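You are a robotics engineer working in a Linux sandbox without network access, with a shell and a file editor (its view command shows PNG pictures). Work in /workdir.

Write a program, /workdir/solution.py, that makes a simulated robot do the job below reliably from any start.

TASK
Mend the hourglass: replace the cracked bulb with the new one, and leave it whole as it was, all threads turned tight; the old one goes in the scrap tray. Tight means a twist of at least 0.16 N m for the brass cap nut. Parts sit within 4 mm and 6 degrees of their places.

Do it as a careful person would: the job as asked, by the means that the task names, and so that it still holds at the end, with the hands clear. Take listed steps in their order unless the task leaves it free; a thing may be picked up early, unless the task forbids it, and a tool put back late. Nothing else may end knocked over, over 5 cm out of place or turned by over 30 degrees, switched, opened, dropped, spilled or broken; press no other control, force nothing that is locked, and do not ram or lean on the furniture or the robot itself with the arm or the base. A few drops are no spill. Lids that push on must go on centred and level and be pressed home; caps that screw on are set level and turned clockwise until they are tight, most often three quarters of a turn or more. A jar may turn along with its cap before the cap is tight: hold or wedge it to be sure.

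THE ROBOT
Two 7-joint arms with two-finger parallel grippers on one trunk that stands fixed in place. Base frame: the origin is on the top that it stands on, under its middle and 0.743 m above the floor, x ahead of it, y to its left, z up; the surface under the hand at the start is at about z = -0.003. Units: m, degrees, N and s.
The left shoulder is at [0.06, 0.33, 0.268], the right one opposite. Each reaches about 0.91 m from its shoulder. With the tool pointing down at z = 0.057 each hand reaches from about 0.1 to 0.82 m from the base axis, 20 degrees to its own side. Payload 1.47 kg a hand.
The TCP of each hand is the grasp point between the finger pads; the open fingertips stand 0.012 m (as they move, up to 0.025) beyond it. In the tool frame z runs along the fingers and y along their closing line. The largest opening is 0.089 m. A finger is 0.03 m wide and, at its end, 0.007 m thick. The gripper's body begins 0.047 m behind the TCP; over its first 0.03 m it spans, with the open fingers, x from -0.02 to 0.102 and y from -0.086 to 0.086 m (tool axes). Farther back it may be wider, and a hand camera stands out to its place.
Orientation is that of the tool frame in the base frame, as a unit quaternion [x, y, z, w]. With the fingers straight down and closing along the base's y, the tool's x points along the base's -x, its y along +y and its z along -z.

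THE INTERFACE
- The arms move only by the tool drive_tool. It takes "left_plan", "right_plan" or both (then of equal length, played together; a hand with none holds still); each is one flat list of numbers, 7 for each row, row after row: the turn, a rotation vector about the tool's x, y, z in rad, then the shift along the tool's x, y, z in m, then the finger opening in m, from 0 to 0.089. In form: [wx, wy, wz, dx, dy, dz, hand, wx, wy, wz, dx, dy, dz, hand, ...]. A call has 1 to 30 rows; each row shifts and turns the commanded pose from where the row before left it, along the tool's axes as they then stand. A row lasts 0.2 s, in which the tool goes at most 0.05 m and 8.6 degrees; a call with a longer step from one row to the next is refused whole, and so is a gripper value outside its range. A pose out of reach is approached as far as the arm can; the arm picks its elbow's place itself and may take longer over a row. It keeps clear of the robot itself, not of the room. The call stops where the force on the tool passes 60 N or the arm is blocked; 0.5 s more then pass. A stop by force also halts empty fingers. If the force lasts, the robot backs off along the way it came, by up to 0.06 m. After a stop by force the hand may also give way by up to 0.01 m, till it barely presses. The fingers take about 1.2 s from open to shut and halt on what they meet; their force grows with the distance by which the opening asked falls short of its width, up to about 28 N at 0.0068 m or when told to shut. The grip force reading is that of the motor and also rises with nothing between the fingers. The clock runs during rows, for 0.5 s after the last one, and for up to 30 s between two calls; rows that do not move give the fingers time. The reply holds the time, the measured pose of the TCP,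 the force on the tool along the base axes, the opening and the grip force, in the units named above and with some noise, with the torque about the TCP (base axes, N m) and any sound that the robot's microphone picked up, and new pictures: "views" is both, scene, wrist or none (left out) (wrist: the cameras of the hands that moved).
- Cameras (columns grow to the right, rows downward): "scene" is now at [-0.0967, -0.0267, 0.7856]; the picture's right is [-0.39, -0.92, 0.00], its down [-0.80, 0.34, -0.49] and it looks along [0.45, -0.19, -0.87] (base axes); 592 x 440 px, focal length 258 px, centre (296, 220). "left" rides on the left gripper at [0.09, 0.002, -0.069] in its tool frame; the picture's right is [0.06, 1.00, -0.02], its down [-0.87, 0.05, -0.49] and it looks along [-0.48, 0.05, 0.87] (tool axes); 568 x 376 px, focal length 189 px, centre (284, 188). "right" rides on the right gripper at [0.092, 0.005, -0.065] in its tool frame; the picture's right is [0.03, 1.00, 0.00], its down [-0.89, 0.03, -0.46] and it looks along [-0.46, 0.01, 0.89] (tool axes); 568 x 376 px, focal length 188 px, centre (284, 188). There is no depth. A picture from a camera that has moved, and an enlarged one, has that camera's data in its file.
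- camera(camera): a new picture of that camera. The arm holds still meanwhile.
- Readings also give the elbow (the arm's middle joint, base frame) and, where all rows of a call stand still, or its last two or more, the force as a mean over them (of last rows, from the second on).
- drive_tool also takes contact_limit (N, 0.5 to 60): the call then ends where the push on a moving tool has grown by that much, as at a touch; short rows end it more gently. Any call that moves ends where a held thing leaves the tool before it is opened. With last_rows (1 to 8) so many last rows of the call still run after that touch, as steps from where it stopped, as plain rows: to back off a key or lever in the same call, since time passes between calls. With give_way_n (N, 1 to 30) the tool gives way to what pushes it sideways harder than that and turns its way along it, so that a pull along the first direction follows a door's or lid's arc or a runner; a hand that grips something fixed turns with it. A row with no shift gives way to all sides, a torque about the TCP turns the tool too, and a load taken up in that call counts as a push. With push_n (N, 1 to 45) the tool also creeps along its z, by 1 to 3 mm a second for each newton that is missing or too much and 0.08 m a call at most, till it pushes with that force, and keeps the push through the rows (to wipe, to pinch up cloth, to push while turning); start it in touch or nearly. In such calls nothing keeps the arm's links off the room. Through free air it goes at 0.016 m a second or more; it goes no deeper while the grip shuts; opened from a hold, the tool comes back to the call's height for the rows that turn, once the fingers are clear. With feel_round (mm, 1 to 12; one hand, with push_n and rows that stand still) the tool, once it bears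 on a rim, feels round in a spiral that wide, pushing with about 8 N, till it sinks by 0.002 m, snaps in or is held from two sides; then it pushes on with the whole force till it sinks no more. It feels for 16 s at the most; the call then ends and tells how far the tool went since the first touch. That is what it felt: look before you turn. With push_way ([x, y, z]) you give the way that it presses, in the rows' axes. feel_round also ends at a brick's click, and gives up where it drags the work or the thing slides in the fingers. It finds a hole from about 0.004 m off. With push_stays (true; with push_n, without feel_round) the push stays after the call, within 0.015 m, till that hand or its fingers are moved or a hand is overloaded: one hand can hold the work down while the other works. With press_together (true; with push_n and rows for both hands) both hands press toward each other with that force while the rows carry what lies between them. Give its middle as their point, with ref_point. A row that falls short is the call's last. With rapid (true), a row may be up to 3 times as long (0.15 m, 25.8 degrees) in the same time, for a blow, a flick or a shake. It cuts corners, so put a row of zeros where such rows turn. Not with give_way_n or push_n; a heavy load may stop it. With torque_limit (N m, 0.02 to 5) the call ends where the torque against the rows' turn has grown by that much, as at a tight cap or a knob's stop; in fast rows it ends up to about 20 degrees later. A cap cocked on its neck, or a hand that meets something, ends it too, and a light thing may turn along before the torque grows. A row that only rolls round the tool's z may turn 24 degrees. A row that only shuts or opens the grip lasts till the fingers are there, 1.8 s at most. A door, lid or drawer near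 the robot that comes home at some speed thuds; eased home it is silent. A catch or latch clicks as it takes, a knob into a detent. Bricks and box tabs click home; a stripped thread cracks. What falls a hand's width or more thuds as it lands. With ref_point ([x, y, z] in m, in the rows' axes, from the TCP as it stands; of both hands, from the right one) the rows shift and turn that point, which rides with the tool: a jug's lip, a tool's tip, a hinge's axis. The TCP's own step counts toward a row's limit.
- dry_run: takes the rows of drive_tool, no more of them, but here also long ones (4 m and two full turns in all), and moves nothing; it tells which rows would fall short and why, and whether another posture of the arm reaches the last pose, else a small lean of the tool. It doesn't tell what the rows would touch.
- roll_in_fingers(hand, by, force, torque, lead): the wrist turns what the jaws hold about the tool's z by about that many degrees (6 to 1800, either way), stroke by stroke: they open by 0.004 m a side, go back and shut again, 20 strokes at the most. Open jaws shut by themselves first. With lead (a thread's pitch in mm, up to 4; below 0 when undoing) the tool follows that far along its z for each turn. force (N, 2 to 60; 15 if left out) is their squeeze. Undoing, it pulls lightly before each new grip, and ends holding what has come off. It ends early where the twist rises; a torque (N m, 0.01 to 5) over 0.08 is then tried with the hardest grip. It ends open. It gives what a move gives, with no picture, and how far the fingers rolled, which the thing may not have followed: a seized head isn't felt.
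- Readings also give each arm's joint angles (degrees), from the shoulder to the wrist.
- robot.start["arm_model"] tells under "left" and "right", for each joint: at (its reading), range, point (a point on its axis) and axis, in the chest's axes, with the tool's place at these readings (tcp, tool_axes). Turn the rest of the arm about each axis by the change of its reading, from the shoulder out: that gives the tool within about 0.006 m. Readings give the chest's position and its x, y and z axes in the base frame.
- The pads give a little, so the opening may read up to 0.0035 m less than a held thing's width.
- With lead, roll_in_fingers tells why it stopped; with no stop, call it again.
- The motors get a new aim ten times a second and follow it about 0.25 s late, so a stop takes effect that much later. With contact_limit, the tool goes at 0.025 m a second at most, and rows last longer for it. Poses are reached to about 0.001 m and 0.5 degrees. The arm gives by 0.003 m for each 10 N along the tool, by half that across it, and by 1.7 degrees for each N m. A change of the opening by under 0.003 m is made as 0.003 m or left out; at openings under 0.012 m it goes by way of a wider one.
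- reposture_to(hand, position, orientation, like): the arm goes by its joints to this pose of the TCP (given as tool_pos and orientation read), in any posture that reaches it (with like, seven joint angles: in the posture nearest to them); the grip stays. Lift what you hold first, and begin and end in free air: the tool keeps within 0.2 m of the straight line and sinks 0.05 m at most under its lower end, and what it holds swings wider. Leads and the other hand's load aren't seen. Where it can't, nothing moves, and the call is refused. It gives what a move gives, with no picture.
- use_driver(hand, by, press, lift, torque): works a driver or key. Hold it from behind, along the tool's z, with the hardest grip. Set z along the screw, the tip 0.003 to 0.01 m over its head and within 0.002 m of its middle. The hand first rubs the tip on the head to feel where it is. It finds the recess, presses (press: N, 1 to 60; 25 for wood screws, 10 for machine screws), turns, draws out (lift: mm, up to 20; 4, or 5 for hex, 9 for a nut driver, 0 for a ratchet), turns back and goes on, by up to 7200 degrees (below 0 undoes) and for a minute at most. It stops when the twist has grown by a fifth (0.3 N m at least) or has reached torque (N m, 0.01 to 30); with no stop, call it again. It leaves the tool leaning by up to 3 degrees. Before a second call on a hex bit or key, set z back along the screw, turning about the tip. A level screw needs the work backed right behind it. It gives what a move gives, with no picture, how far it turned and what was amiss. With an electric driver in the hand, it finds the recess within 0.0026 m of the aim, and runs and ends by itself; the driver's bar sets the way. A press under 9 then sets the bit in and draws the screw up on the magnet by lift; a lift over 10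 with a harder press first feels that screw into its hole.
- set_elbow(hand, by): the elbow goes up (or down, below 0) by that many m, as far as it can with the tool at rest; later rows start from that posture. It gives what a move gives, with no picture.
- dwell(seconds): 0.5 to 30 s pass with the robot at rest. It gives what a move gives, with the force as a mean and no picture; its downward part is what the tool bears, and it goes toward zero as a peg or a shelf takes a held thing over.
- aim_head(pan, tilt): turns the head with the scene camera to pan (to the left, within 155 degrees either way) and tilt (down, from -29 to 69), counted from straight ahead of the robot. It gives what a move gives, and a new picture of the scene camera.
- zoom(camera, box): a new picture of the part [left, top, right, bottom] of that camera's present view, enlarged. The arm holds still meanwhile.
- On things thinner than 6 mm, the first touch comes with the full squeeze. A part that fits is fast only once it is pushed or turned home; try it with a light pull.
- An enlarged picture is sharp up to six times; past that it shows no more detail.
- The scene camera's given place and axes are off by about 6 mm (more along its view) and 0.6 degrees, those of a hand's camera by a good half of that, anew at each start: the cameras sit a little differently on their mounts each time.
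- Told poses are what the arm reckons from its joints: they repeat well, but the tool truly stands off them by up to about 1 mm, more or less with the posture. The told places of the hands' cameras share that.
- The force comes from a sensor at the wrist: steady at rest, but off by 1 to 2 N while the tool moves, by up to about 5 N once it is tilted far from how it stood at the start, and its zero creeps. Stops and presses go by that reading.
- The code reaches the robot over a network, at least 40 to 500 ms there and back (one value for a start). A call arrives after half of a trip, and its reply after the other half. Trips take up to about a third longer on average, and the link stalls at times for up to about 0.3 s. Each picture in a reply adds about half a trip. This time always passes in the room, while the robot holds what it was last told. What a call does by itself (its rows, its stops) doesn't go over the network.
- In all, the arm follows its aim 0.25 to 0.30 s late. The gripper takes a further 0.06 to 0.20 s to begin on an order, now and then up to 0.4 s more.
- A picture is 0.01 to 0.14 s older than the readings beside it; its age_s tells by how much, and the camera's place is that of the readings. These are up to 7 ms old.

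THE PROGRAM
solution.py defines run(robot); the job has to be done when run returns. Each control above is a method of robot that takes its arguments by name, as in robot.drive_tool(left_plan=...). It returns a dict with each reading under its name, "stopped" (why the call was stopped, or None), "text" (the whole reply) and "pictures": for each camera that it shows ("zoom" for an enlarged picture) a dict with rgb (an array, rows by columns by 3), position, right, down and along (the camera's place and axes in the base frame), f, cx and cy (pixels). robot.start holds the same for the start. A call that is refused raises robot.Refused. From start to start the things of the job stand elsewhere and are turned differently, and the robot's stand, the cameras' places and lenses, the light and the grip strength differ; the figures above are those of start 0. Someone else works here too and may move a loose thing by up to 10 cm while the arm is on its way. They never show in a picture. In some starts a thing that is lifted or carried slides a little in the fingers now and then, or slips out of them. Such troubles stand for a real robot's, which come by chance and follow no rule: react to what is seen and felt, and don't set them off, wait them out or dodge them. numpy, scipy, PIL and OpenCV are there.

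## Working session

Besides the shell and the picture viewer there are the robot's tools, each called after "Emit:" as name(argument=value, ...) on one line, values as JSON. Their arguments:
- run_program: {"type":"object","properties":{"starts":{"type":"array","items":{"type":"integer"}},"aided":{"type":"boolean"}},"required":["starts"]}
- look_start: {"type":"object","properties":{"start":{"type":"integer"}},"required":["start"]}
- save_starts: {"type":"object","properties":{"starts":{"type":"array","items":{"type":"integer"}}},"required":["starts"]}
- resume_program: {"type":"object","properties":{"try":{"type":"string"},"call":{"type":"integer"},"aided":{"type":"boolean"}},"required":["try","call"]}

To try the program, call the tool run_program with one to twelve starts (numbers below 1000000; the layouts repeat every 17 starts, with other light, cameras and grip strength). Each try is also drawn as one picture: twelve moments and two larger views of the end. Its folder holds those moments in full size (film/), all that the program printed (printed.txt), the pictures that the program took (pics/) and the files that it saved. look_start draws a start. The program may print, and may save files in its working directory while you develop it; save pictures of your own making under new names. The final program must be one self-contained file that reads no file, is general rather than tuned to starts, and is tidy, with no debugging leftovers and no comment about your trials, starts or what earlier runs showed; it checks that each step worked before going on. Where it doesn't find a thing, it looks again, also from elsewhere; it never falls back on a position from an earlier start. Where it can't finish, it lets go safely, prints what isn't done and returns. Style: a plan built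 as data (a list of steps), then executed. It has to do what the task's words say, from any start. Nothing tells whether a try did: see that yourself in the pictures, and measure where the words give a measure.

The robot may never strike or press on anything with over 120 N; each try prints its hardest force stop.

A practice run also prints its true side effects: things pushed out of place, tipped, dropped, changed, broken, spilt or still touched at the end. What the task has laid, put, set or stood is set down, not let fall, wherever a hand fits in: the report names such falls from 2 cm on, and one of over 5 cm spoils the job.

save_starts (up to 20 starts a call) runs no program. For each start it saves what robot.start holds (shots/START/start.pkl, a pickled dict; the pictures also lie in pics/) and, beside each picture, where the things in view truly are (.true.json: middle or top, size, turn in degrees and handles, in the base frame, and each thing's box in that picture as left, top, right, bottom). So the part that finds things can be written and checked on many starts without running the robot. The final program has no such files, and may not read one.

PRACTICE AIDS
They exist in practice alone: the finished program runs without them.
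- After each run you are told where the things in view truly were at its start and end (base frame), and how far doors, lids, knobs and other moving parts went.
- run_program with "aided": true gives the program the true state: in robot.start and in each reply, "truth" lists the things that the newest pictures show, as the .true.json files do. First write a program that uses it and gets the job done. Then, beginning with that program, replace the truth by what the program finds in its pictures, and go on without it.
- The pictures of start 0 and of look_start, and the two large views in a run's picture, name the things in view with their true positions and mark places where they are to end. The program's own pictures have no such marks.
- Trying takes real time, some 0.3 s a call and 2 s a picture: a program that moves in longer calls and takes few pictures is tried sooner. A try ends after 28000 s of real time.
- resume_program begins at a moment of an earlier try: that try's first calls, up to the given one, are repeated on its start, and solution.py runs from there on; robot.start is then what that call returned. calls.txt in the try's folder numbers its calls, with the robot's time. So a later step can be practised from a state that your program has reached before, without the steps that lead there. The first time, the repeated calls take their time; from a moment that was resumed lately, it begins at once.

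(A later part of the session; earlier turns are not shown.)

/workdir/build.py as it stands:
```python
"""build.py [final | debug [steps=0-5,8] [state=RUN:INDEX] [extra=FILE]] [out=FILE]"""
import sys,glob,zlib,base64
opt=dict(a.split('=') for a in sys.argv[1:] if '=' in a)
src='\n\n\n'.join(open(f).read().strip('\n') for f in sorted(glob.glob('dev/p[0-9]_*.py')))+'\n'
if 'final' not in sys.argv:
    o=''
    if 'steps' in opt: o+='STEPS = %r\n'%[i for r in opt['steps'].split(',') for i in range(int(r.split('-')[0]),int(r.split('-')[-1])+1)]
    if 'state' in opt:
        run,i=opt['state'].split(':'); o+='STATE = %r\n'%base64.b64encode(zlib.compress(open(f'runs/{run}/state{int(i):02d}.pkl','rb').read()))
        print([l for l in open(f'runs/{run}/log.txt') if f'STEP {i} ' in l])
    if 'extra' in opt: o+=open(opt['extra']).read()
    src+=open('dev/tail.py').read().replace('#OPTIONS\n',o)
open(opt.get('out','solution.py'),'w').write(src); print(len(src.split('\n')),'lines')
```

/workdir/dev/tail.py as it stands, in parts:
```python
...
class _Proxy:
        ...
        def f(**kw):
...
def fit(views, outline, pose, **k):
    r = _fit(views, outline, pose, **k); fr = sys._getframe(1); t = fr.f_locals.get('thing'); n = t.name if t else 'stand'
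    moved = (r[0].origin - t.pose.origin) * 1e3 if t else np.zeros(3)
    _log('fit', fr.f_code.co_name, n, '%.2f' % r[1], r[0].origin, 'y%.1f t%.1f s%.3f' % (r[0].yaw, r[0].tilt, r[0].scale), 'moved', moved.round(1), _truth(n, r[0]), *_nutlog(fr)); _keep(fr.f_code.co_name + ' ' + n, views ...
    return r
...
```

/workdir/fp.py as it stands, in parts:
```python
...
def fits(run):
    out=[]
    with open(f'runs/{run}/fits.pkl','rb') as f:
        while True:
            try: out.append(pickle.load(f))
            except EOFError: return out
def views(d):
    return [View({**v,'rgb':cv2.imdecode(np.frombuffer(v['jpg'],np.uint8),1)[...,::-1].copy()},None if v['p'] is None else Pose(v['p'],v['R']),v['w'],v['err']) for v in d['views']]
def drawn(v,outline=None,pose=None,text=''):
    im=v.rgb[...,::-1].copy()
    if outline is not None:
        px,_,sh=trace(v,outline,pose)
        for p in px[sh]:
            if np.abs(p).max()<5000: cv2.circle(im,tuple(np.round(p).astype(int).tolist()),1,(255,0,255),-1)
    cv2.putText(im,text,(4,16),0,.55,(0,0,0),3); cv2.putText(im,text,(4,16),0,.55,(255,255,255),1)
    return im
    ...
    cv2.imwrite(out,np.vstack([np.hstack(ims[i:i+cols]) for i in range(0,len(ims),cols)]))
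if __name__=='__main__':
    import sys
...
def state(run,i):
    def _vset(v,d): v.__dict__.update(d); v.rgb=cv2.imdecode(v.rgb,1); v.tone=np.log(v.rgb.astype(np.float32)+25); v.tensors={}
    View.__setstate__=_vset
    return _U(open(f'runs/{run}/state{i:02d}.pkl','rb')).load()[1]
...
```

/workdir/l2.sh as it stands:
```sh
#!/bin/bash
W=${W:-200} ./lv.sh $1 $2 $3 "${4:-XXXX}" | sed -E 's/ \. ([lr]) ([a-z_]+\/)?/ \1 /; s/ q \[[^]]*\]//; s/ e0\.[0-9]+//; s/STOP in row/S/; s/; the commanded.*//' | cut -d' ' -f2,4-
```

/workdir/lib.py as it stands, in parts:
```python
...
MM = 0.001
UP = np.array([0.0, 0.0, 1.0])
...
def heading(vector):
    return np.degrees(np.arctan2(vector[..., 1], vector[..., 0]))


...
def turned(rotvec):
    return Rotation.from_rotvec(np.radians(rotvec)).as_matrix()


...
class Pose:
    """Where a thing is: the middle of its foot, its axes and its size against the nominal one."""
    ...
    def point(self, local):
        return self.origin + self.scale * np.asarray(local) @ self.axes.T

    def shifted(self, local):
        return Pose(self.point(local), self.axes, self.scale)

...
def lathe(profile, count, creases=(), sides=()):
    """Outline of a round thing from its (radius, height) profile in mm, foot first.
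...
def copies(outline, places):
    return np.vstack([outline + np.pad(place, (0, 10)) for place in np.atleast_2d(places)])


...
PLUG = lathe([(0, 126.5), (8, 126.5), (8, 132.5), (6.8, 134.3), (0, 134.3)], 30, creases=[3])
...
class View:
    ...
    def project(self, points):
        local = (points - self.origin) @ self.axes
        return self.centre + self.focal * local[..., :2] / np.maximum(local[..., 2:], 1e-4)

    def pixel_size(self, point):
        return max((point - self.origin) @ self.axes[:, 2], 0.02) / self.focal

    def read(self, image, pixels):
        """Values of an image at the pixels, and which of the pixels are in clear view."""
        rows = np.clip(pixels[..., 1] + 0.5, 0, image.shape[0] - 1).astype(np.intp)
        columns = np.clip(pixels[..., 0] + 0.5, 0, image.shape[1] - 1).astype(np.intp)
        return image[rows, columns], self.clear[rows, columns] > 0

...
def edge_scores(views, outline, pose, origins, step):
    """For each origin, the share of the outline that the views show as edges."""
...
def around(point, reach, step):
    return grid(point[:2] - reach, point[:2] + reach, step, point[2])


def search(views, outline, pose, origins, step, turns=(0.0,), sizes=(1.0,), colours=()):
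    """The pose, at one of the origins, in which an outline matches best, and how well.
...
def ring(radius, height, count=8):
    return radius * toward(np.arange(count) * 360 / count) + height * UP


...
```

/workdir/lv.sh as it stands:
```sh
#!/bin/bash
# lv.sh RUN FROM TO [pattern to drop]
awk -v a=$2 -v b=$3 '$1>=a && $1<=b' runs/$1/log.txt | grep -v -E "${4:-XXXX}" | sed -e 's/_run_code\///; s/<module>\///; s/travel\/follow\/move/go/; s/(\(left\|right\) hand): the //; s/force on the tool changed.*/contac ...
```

```bash
cd /workdir && ./l2.sh 014_start6 144 149; echo; ./l2.sh 014_start6 201 207; echo; ./l2.sh 012_start8 335 340; echo; for r in runs/014_* runs/012_*; do echo -n "$r: "; grep -h "inhand down" $r/log.txt | sed -E 's/.*inhand down ([a-z]+) [a-z ]*err \[ *([-0-9.]+) +([-0-9.]+) +([-0-9.]+) *\].*tilt ([0-9]+).*/\1:\4/; s/.*inhand down ([a-z]+).*/\1:?/' | tr '\n' ' '; echo -n " | "; grep -h "lowered" $r/log.txt | awk '{printf "%s ", $4}'; echo; done
```

```text
144 l stroke 15 [.1859 .0348 .1965] tw153 F [-1.4,-2.8,0.1] T .01 w .02
145 l is_threaded/creep 13 [.1863 .0353 .197 ] tw152 F [-.6,-.3,0.0] T -.01 w .02 S 3 contact
146 l is_threaded/creep 12 [.1856 .0356 .209 ] tw152 F [-.3,-.3,-.1] T -.01 w .02
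147 inhand grip third cap nut err [-.5 -.7 -.6] yaw -26.3 tilt 1 toolyaw 85
148 l go 18 [ .2129 -.1357 .2338] tw-36 F [-.2,-.4,0.7] T .01 w .0 {'heard': 'thud'} S 13 held thing left the tool
148 SOUND ['heard: thud']
148 TROUBLE the third cap nut slipped out of the fingers
149 l let_go 2 [ .2128 -.1357 .2337] tw-36 F [-.3,-.3,0.4] T -.01 w .0127

201 l settle/move 1 [.191 .0884 .1331] tw25 F [-.4,-.3,0.7] T .0 w .0645
202 l settle/move 1 [.1923 .0876 .1329] tw25 F [-.5,-.3,0.7] T .0 w .0645
203 l pick/close_on 2 [.1923 .0875 .133 ] tw25 F [-.3,-.1,1.0] T .0 w .0516
204 inhand grip cracked bulb err [-. . 1.3] yaw -.1 tilt 1 toolyaw -36
205 l pick/creep 7 [.192 .0878 .1543] tw25 F [-.4,-.3,-.5] T -.01 w .0516
206 l go 21 [.1992 .0923 .31 ] tw25 F [-.5,0.0,0.9] T .0 w .0084 S 5 held thing left the tool
206 TROUBLE the cracked bulb slipped out of the fingers
207 l let_go 2 [.1993 .0924 .3097] tw25 F [-.5,-.3,0.8] T -.01 w .0216

335 l settle/move 1 [ .289 -.1791 .0405] tw0 F [.1,0.4,-.5] T .0 w .0316
336 l reach_for/creep 6 [ .289 -.1791 .0192] tw0 F [.2,0.4,-.2] T .0 w .0316
337 l pick/close_on 2 [ .2888 -.1791 .0191] tw0 F [.1,0.5,-.2] T .0 w .0192
338 l pick/creep 7 [ .2891 -.1798 .0406] tw0 F [.5,0.6,-.9] T .0 w .0192
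339 l go 16 [ .2718 -.1339 .223 ] tw9 F [.2,0.3,-.2] T .0 w .0 {'heard': 'thud'} S 7 held thing left the tool
339 SOUND ['heard: thud']
339 TROUBLE the second cap nut slipped out of the fingers
340 l let_go 2 [ .2721 -.1342 .223 ] tw9 F [.3,0.5,-.3] T .01 w .0127

runs/014_start1: first:-1.1 second:-2.1 third:-2.1 top:-0.3 cork:-0.4 cracked:0.5 new:-0.7 cork:-0.4 top:-0.5 first:-0.5 second:-0.3 third:0.1  | -0.9 -0.9 -0.9 -0.1 -0.2 0.5 -1.0 0.5 -0.3 1.0 1.2 1.6 
runs/014_start11: first:-2.6 second:-1.4 third:-2.4 top:-0.4 cork:-0.4 cracked:0.6 new:-0.9 cork:-0.3 top:-0.7 first:-0.5 second:-0.7 third:-0.5  | -1.1 -0.9 -0.9 0.1 0.1 0.9 -1.1 -0.0 -0.3 2.0 1.8 2.0 
runs/014_start12: first:-1.1 second:-0.6 third:-0.6 top:-0.7 cork:-0.8 cracked:1.3 new:-0.4 cork:0.3 top:-0.5 first:0. second:0.4 third:0.1  | -0.6 -0.1 -0.1 -0.2 -0.3 1.0 -1.0 0.5 0.2 0.1 0.5 0.2 
runs/014_start13: first:-1.9 second:-1.3 third:-1.4 top:-0.8 cork:-1.4 cracked:0.3 new:-0.7 cork:-1.1 top:-0.8 first:-0.8 second:-0.7 third:-0.4  | -1.1 -0.5 -0.6 0.0 -0.6 0.9 -0.9 -0.1 -0.3 0.1 0.2 0.5 
runs/014_start15: first:-1.6 second:-0.5 third:-1. top:-0.4 cork:-1.5 cracked:0.9 new:0.1 cork:-0.3 top:-0.7 first:-0.7 second:-0.8 third:-0.2  | -1.2 -0.1 -0.6 -0.0 -1.1 1.5 -0.9 0.8 0.1 1.8 1.7 2.3 
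runs/014_start16: first:-1.4 second:-1.2 third:-1.3 top:3.5 cork:-1.3 cracked:0.7 new:-0.6 cork:-0.2 top:3.5 top:3.5 top:3.4 top:3.2 top:3.3 top:3.2 top:3.3 top:3.3 top:-0.5 first:-1.1 second:-0.9 third:-1.1  | -0.9 -0.7 -0.8 4.0 -0.8 1.0 -1.2 0.4 4.1 4.1 4.0 3.8 3.9 3.8 19.9 3.8 0.1 1.5 1.7 1.5 
runs/014_start2: first:-1.8 second:-1.8 third:-1.8 top:-0.9 cork:-0.9 cracked:1.6 new:-0.1 cork:0.2 top:0.1 first:0. second:-1.2 third:0.2  | -1.2 -1.2 -1.2 -0.3 -0.3 1.0 -1.4 0.2 0.1 3.0 1.8 3.2 
runs/014_start27: first:1.6 second:-0.8 third:-0.5 top:4.2 cork:-1. cracked:0.6 new:0.2 cork:0.4 top:0.5 first:-0.2 second:-0. third:0.3  | 1.9 -0.5 -0.2 4.5 -0.7 0.7 -0.9 0.6 0.5 1.5 1.7 2.0 
runs/014_start3: first:-0.8 second:-1.6 third:-0.3 top:4.2 cork:-0.7 cracked:1.1 new:-0.9 cork:-0.4 top:2.6 first:-0.4 second:3. second:3.4 second:3.5 second:3.4 second:3.3 second:3.3 second:4.2 second:3.5 second:-0.3 third:-0.3  | -0.5 -1.3 0.0 4.5 -0.4 1.2 -1.3 0.4 3.0 0.5 3.9 5.3 5.4 5.3 5.2 5.2 5.1 3.8 0.6 0.6 
runs/014_start5: first:-0.9 second:-2.1 third:-1.2 top:0.2 cork:-0.3 cracked:0.8 new:0.3 cork:0.1 top:8.2 top:8.6 top:8.8 top:6.9 top:6.5 top:6. top:6.1 top:5.2 top:-0.5 first:-0.3 second:-0.2 third:-0.4  | -0.9 -1.1 -1.2 0.2 -0.3 1.0 -0.9 0.3 23.8 23.2 23.4 23.5 23.1 22.6 22.7 5.2 0.1 1.7 1.8 1.6 
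runs/014_start6: first:-0.6 second:-0.8 top:5. cork:-0.4  | -0.6 -0.8 4.9 -0.4 
runs/014_start9: first:-0.6 second:-1.4 third:-1.7 top:-0.5 cork:-0.9 cracked:0.6 new:-0.5 cork:0.1 top:-0.1 first:-0.5 second:-1.8 third:-0.8  | 0.0 -0.8 -1.1 0.1 -0.3 1.4 -0.9 0.2 0.1 1.7 0.5 1.4 
runs/012_start0:  | 
runs/012_start1:  | 
runs/012_start27:  | 
runs/012_start7:  | 
runs/012_start8:  | 
runs/012_start9:  | 
```

```bash
cd /workdir && python build.py final out=lib.py && cat > d1.py <<'E'
from fp import *
import glob,re
RUNS=['015_start%d'%s for s in (0,1,2,3,5,7,10,11,12,14,15,16)]
def cases(kind=''):
    for r in RUNS:
        F=fits(r); L=[l for l in open(f'runs/{r}/log.txt') if 'DROP' in l]
        for i,d in enumerate(F):
            if d['tag'].startswith('wide') and kind in d['tag']:
                name=d['tag'][5:]; l=[l for l in L if int(l.split()[0])==d['n']]
                if not l: continue
                c=np.array(eval(re.search(r'to (\[.*?\])',l[0]).group(1))); t=[x for x in d['truth'] if 'centre' in x and np.allclose(x['centre'],c)][0]
                close=F[i+1] if i+1<len(F) and F[i+1]['tag']=='close '+name else None
                yield r,name,d,close,t
if __name__=='__main__':
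    ims=[]
    for r,name,d,close,t in cases('nut'):
        if t['tilt']>10 and close:
            for v in views(close)[:2]:
                im=v.rgb[...,::-1]; c=v.project(np.array(t['centre'])).astype(int); h=int(.02/v.pixel_size(np.array(t['centre'])))
                im=cv2.resize(cv2.getRectSubPix(np.ascontiguousarray(im),(2*h,2*h),(float(c[0]),float(c[1]))),(170,170),interpolation=cv2.INTER_AREA); cv2.putText(im,f"{r[9:]} t{t['tilt']}",(2,12),0,.45,(255,255,255),1); ims.append(im)
            print(t) if len(ims)<3 else 0
    ims+=[ims[0]*0]*(-len(ims)%8); cv2.imwrite('v/f.png',np.vstack([np.hstack(ims[i:i+8]) for i in range(0,len(ims),8)]))
E
python d1.py
```

```text
1612 lines
{'name': 'brass cap nut', 'centre': [0.41, -0.538, 0.007], 'size': [0.02, 0.02, 0.017], 'yaw': -158.0, 'tilt': 86, 'foot_top_z': [-0.007, 0.021]}
```

View /workdir/v/f.png

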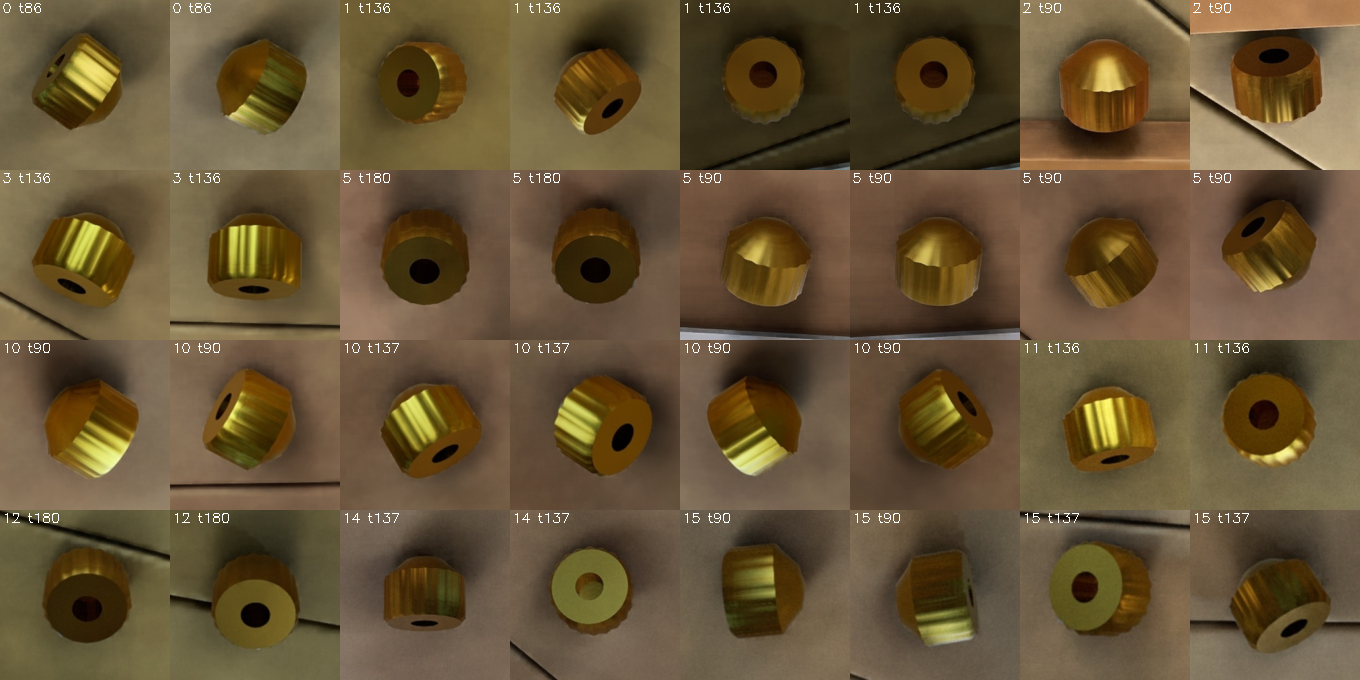

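```bash
cd /workdir && cat > d2.py <<'E'
from d1 import *
ims=[]
for r,name,d,close,t in cases('nut'):
    if t['centre'][2]>.05: continue
    o=[]
    for v in views(d):
        c=np.array(t['centre']); tint,cl=v.read(v.tint,v.project(c+ring(.004,0,6))); o.append(np.median(tint,0).round(2).tolist() if cl.all() else None)
        p=v.project(c); im=cv2.resize(cv2.getRectSubPix(np.ascontiguousarray(v.rgb[...,::-1]),(40,40),(float(p[0]),float(p[1]))),(100,100),interpolation=cv2.INTER_CUBIC); cv2.putText(im,f"{r[9:]} t{t['tilt']}",(2,12),0,.4,(255,255,255),1); ims.append(im)
    print(r[9:],t['tilt'],*o)
ims+=[ims[0]*0]*(-len(ims)%12); cv2.imwrite('v/f.png',np.vstack([np.hstack(ims[i:i+12]) for i in range(0,len(ims),12)]))
E
python d2.py
```

```text
0 86 [-1.28, -0.47, -1.28] [-0.48, -0.22, -0.17]
0 0 [-0.64, -0.26, -0.47] [-1.18, -0.38, -1.27]
0 0 [-0.92, -0.42, -0.46] [-1.23, -0.55, -1.09]
1 0 [-1.12, -0.42, -0.61] [-1.45, -0.31, -1.01]
1 136 [-1.03, -0.17, -0.65] [-1.17, -0.27, -1.28]
1 136 [-0.8, -0.2, -0.75] [-0.67, -0.17, -0.39]
2 90 [-1.04, -0.09, -1.06] [-0.55, -0.13, -0.38]
2 0 [-1.33, -0.29, -1.08] [-1.45, -0.34, -1.51]
3 0 [-1.0, -0.29, -1.07] [-1.53, -0.44, -1.31]
3 136 [-1.09, -0.34, -0.78] [-0.75, -0.31, -0.43]
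5 180 [-1.15, -0.36, -1.33] [-0.92, -0.35, -0.88]
5 90 [-1.5, -0.57, -1.07] [-1.41, -0.56, -1.12]
5 90 [-0.89, -0.32, -0.93] [-1.01, -0.4, -0.87]
7 0 [-1.05, -0.55, -0.72] [-0.59, -0.4, -0.36]
7 0 [-0.98, -0.41, -0.7] [-1.04, -0.43, -1.04]
7 0 [-0.79, -0.38, -0.81] [-0.84, -0.36, -0.6]
10 90 [-1.1, -0.44, -0.51] [-1.39, -0.46, -0.95]
10 137 [-0.43, -0.27, 0.03] [-1.04, -0.29, -0.86]
10 90 [-0.58, -0.33, -0.11] [-0.91, -0.29, -0.56]
11 136 [-1.38, -0.42, -0.93] [-0.56, -0.22, -0.2]
11 0 [-1.2, -0.35, -0.9] [-1.37, -0.48, -0.63]
12 0 None [-1.0, -0.43, -0.58]
12 180 [-0.48, -0.12, -0.49] [-1.21, -0.35, -1.41]
14 0 [-1.4, -0.59, -0.96] [-0.65, -0.35, -0.51]
14 137 [-0.48, -0.3, -0.27] [-1.46, -0.55, -1.27]
14 0 [-0.75, -0.34, -0.66] [-0.94, -0.37, -0.55]
15 90 [-0.7, -0.25, -0.88] [-0.63, -0.22, -0.6]
15 137 [-0.87, -0.18, -0.95] [-0.79, -0.29, -0.63]
```

View /workdir/v/f.png

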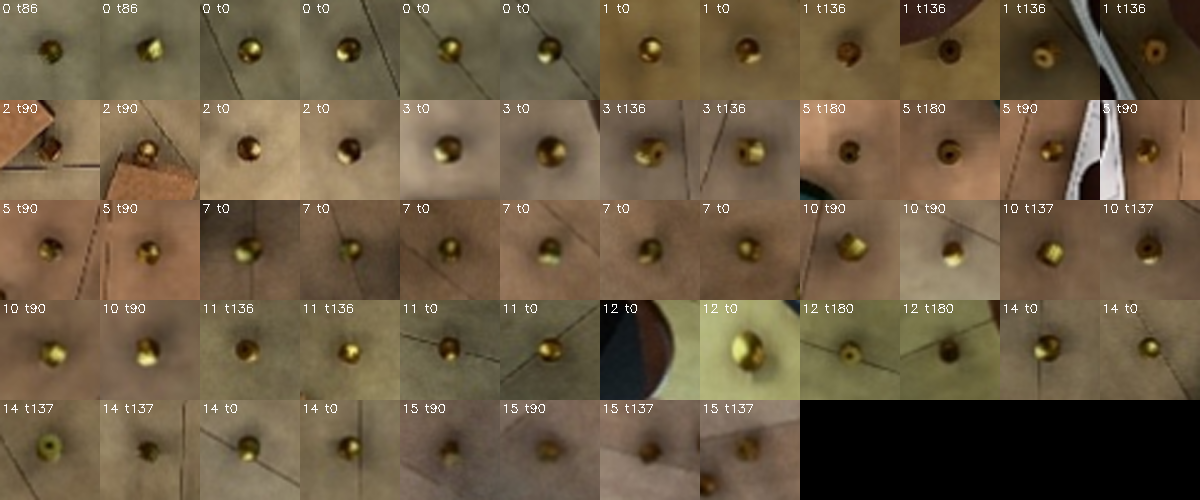

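```bash
cd /workdir && cat > d3.py <<'E'
from d1 import *
ims=[]
for r,name,d,close,t in cases('bulb'):
    if t['tilt']<10: continue
    vs=views(d)[:1]+(views(close)[:1] if close else views(d)[1:])
    for v in vs:
        c=np.array(t['centre']); p=v.project(c); h=int(.09/v.pixel_size(c))
        im=cv2.resize(cv2.getRectSubPix(np.ascontiguousarray(v.rgb[...,::-1]),(2*h,2*h),(float(p[0]),float(p[1]))),(190,190),interpolation=cv2.INTER_AREA); cv2.putText(im,f"{r[9:]} {name[:3]} t{t['tilt']}",(2,12),0,.45,(255,255,255),1); ims.append(im)
ims+=[ims[0]*0]*(-len(ims)%8); cv2.imwrite('v/f.png',np.vstack([np.hstack(ims[i:i+8]) for i in range(0,len(ims),8)]))
E
python d3.py
```

```text
(no output)
```

View /workdir/v/f.png

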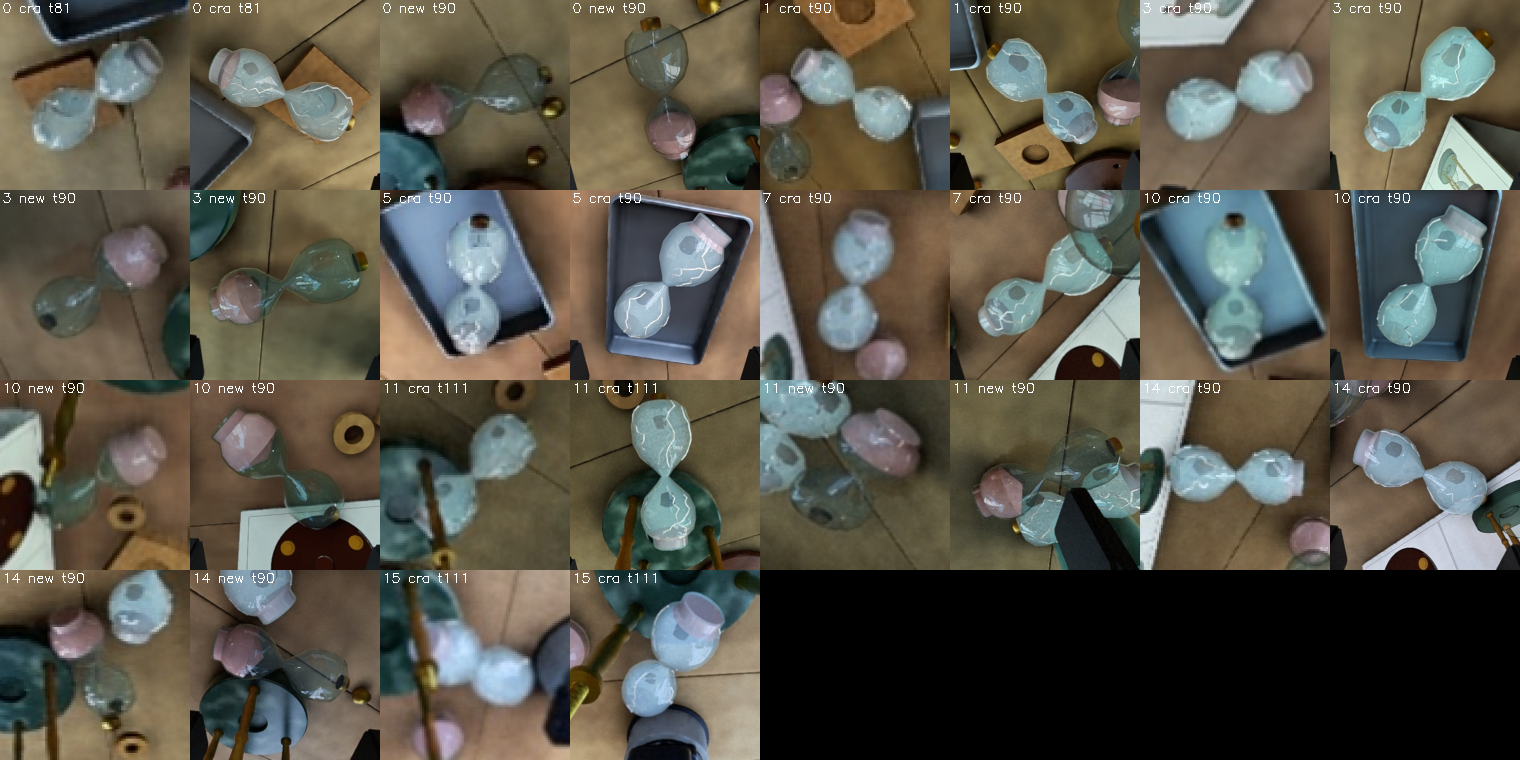

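```bash
cd /workdir
mkdir -p dev/old5 && cp dev/p[0-9]_*.py dev/old5/ && cat > d4.py <<'E'
from d1 import *
import time
PROF=[(0, 0), (16.5, 0), (16.5, 7), (23.6, 13), (26.2, 22), (25.5, 31), (20, 45), (4, 65), (20, 86), (25.5, 100), (26.2, 109), (23.6, 118), (15, 126.5)]
G=np.vstack([lathe(PROF,24,creases=[1],sides=np.arange(1.25,12,.5)),PLUG])
for r,name,d,close,t in cases('bulb'):
    c=np.array(t['centre'])
    print(r,name,t['tilt'],t['yaw'],t['size'])
ims=[]
for r,name,d,close,t in cases('bulb'):
    if t['tilt']!=90 or not close or r[9:] not in ('3','10','14'): continue
    vs=views(close); c=np.array(t['centre']); s=close['pose'][2]
    O=copies(G,-.067*UP); g=Pose(c,turned([0,90,0]),s); t0=time.time()
    p,sc=search(vs,O,g,around(c,.006,.003),.003,range(0,360,4))
    p,f=fit(vs,O,p,z=3*MM,tilt=4,yaw=4,spread=2*MM)
    print(r,name,'%.2f %.2f'%(sc,f),(p.origin-c)*1e3,'%.0f %.0f'%(p.tilt,heading(p.axes[:,2])),'%.1fs'%(time.time()-t0))
    for v in vs:
        im=drawn(v,O,p); q=v.project(c); h=int(.08/v.pixel_size(c))
        ims.append(cv2.resize(cv2.getRectSubPix(im,(2*h,2*h),(float(q[0]),float(q[1]))),(350,350)))
ims+=[ims[0]*0]*(-len(ims)%4); cv2.imwrite('v/f.png',np.vstack([np.hstack(ims[i:i+4]) for i in range(0,len(ims),4)]))
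E
python d4.py | tail -6
```

```text
015_start3 cracked bulb 0.60 0.41 [-0.133  1.656  0.533] 91 57 0.5s
015_start3 new bulb 0.55 0.60 [ 0.412  0.383 -1.443] 89 24 0.5s
015_start10 cracked bulb 0.57 0.41 [-1.28   0.79   1.606] 91 77 0.5s
015_start10 new bulb 0.46 0.47 [ 1.025  1.924 -1.475] 89 40 0.5s
015_start14 cracked bulb 0.56 0.45 [ 0.475  0.887 -0.203] 91 33 0.5s
015_start14 new bulb 0.49 0.51 [ 0.183 -0.162 -1.329] 90 -72 0.5s
```

View /workdir/v/f.png

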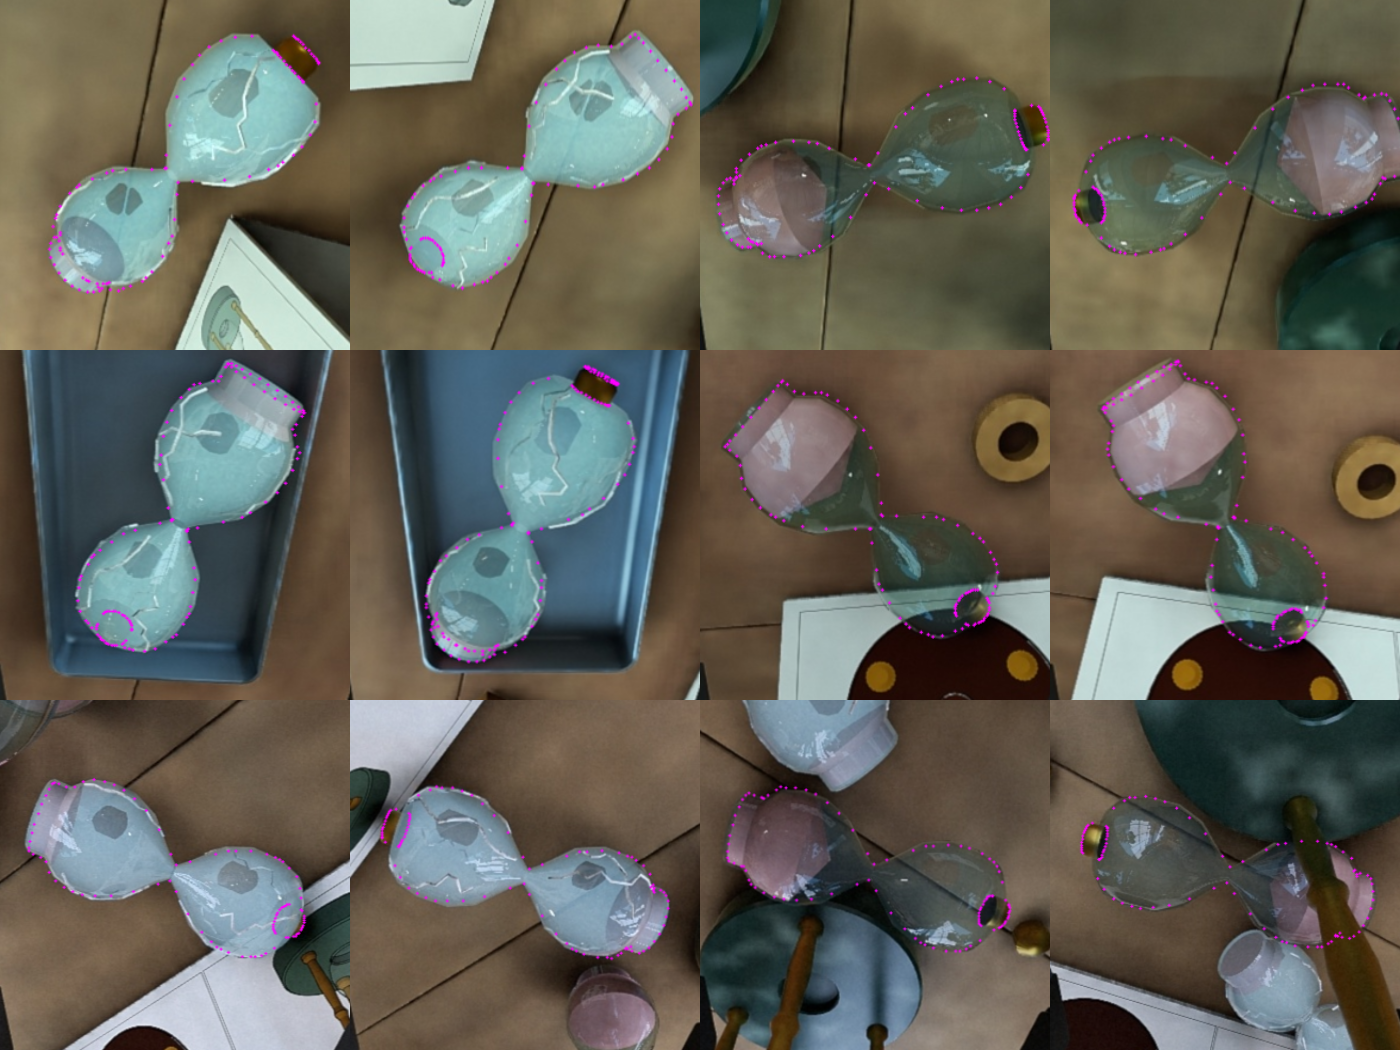

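```bash
cd /workdir && cat > d5.py <<'E'
from d1 import *
PROF=[(0, 0), (16.5, 0), (16.5, 9), (22.6, 15), (26.2, 26), (25.5, 33), (20, 47), (3, 67), (20, 86), (25.5, 100), (26.2, 109), (23.6, 118), (15, 126.5)]
G=np.vstack([lathe(PROF,24,creases=[1],sides=np.arange(1.25,12,.5)),PLUG])
zs=np.arange(2,127,4); rs=np.arange(2,29,.5); acc={}
for r,name,d,close,t in cases('bulb'):
    if t['tilt']!=90 or not close: continue
    vs=views(close); c=np.array(t['centre']); s=close['pose'][2]
    if 'new' in name: s=state(r,5).home.scale
    O=copies(G,-.067*UP); g=Pose(c,turned([0,90,0]),s)
    p,sc=search(vs,O,g,around(c,.003,.003),.003,range(0,360,4))
    p,f=fit(vs,O,p,xy=.5*MM,z=.5*MM,tilt=1,yaw=4,spread=2*MM); p=p.shifted(-.067*UP)
    o=[]
    for v in views(d):
        for z in (.025,.105):
            tint,cl=v.read(v.tint,v.project(p.point(ring(.014,z,6)))); o.append(np.median(tint,0).round(2).tolist())
    print(r[9:],name[:3],'%.2f'%f,*o)
    if f<.35: continue
    P=np.array(PROF[1:])
    for z in zs:
        sl=(np.interp(z+1,P[:,1],P[:,0])-np.interp(z-1,P[:,1],P[:,0]))/2; r0=np.interp(z,P[:,1],P[:,0])
        for rr in rs[np.abs(rs-r0)<3.5]:
            acc[z,rr]=acc.get((z,rr),0)+edge_scores(vs,lathe([(rr-sl,z-1),(rr+sl,z+1)],60,sides=[.5]),p,p.origin[None],MM)[0]
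print([(float(max((k for k in acc if k[0]==z),key=acc.get)[1]),int(z)) for z in zs])
for r,name,d,close,t in cases('collar'):
    print(r[9:],*[np.median(v.read(v.tint,v.project(np.array(t['centre'])+ring(.0135,.005,8)))[0],0).round(2).tolist() for v in views(d)],end='; ')
E
python d5.py
```

```text
0 new 0.49 [0.13, 0.24, -0.11] [0.27, -0.01, -0.32] [0.3, 0.23, 0.19] [0.32, 0.01, -0.17]
1 cra 0.42 [0.82, 0.1, 0.75] [0.81, 0.07, 0.8] [0.85, 0.07, 0.53] [0.82, 0.06, 0.66]
3 cra 0.37 [0.52, -0.06, 0.57] [0.54, -0.06, 0.56] [0.51, -0.06, 0.41] [0.47, -0.05, 0.44]
3 new 0.61 [0.3, 0.12, 0.21] [0.27, -0.09, -0.21] [0.18, 0.13, -0.12] [0.25, -0.07, -0.39]
5 cra 0.42 [0.74, -0.04, 0.3] [0.7, -0.04, 0.45] [0.73, -0.03, 0.37] [0.7, -0.03, 0.48]
7 cra 0.44 [0.73, 0.0, 0.76] [0.76, -0.01, 0.77] [0.73, 0.0, 0.59] [0.74, -0.07, 0.58]
10 cra 0.35 [0.72, -0.11, 0.55] [0.7, -0.1, 0.77] [0.74, -0.1, 0.81] [0.72, -0.09, 0.8]
10 new 0.46 [0.41, 0.1, 0.51] [0.49, -0.15, -0.05] [0.37, 0.1, 0.53] [0.6, -0.13, -0.11]
11 new 0.51 [0.38, 0.2, 0.33] [0.38, -0.02, -0.15] [0.18, 0.22, 0.09] [0.39, -0.02, -0.39]
14 cra 0.43 [0.68, 0.01, 0.6] [0.68, 0.02, 0.57] [0.64, -0.01, 0.55] [0.6, 0.01, 0.51]
14 new 0.48 [0.18, 0.18, 0.13] [0.33, -0.04, -0.03] [0.28, 0.17, 0.09] [0.39, -0.02, -0.14]
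[(16.5, 2), (16.5, 6), (18.0, 10), (22.5, 14), (23.5, 18), (25.0, 22), (25.5, 26), (25.5, 30), (25.5, 34), (25.0, 38), (23.5, 42), (21.0, 46), (18.0, 50), (14.0, 54), (9.5, 58), (6.0, 62), (3.0, 66), (7.5, 70), (11.0, 74), (15.5, 78), (19.5, 82), (22.0, 86), (23.0, 90), (25.5, 94), (25.0, 98), (25.5, 102), (26.0, 106), (26.0, 110), (25.0, 114), (24.5, 118), (21.5, 122), (18.0, 126)]
0 [-0.15, 0.02, 0.22] [-0.65, -0.07, 0.06]; 1 [0.0, 0.1, 0.13] [0.3, 0.13, -0.19]; 3 [-0.38, -0.06, -0.14] [-0.29, -0.04, -0.08]; 5 [-0.2, -0.02, -0.2] [-0.32, -0.06, -0.0]; 7 [-0.24, -0.11, -0.07] [-0.25, -0.1, -0.05]; 10 [-0.19, -0.1, 0.14] [-0.21, -0.09, 0.02]; 11 [-0.28, 0.0, 0.03] [-0.35, -0.0, 0.03]; 14 [-0.32, -0.06, -0.05] [-0.4, -0.08, -0.12]; 15 [-0.26, -0.03, -0.0] [-0.26, -0.04, -0.03]; 
```

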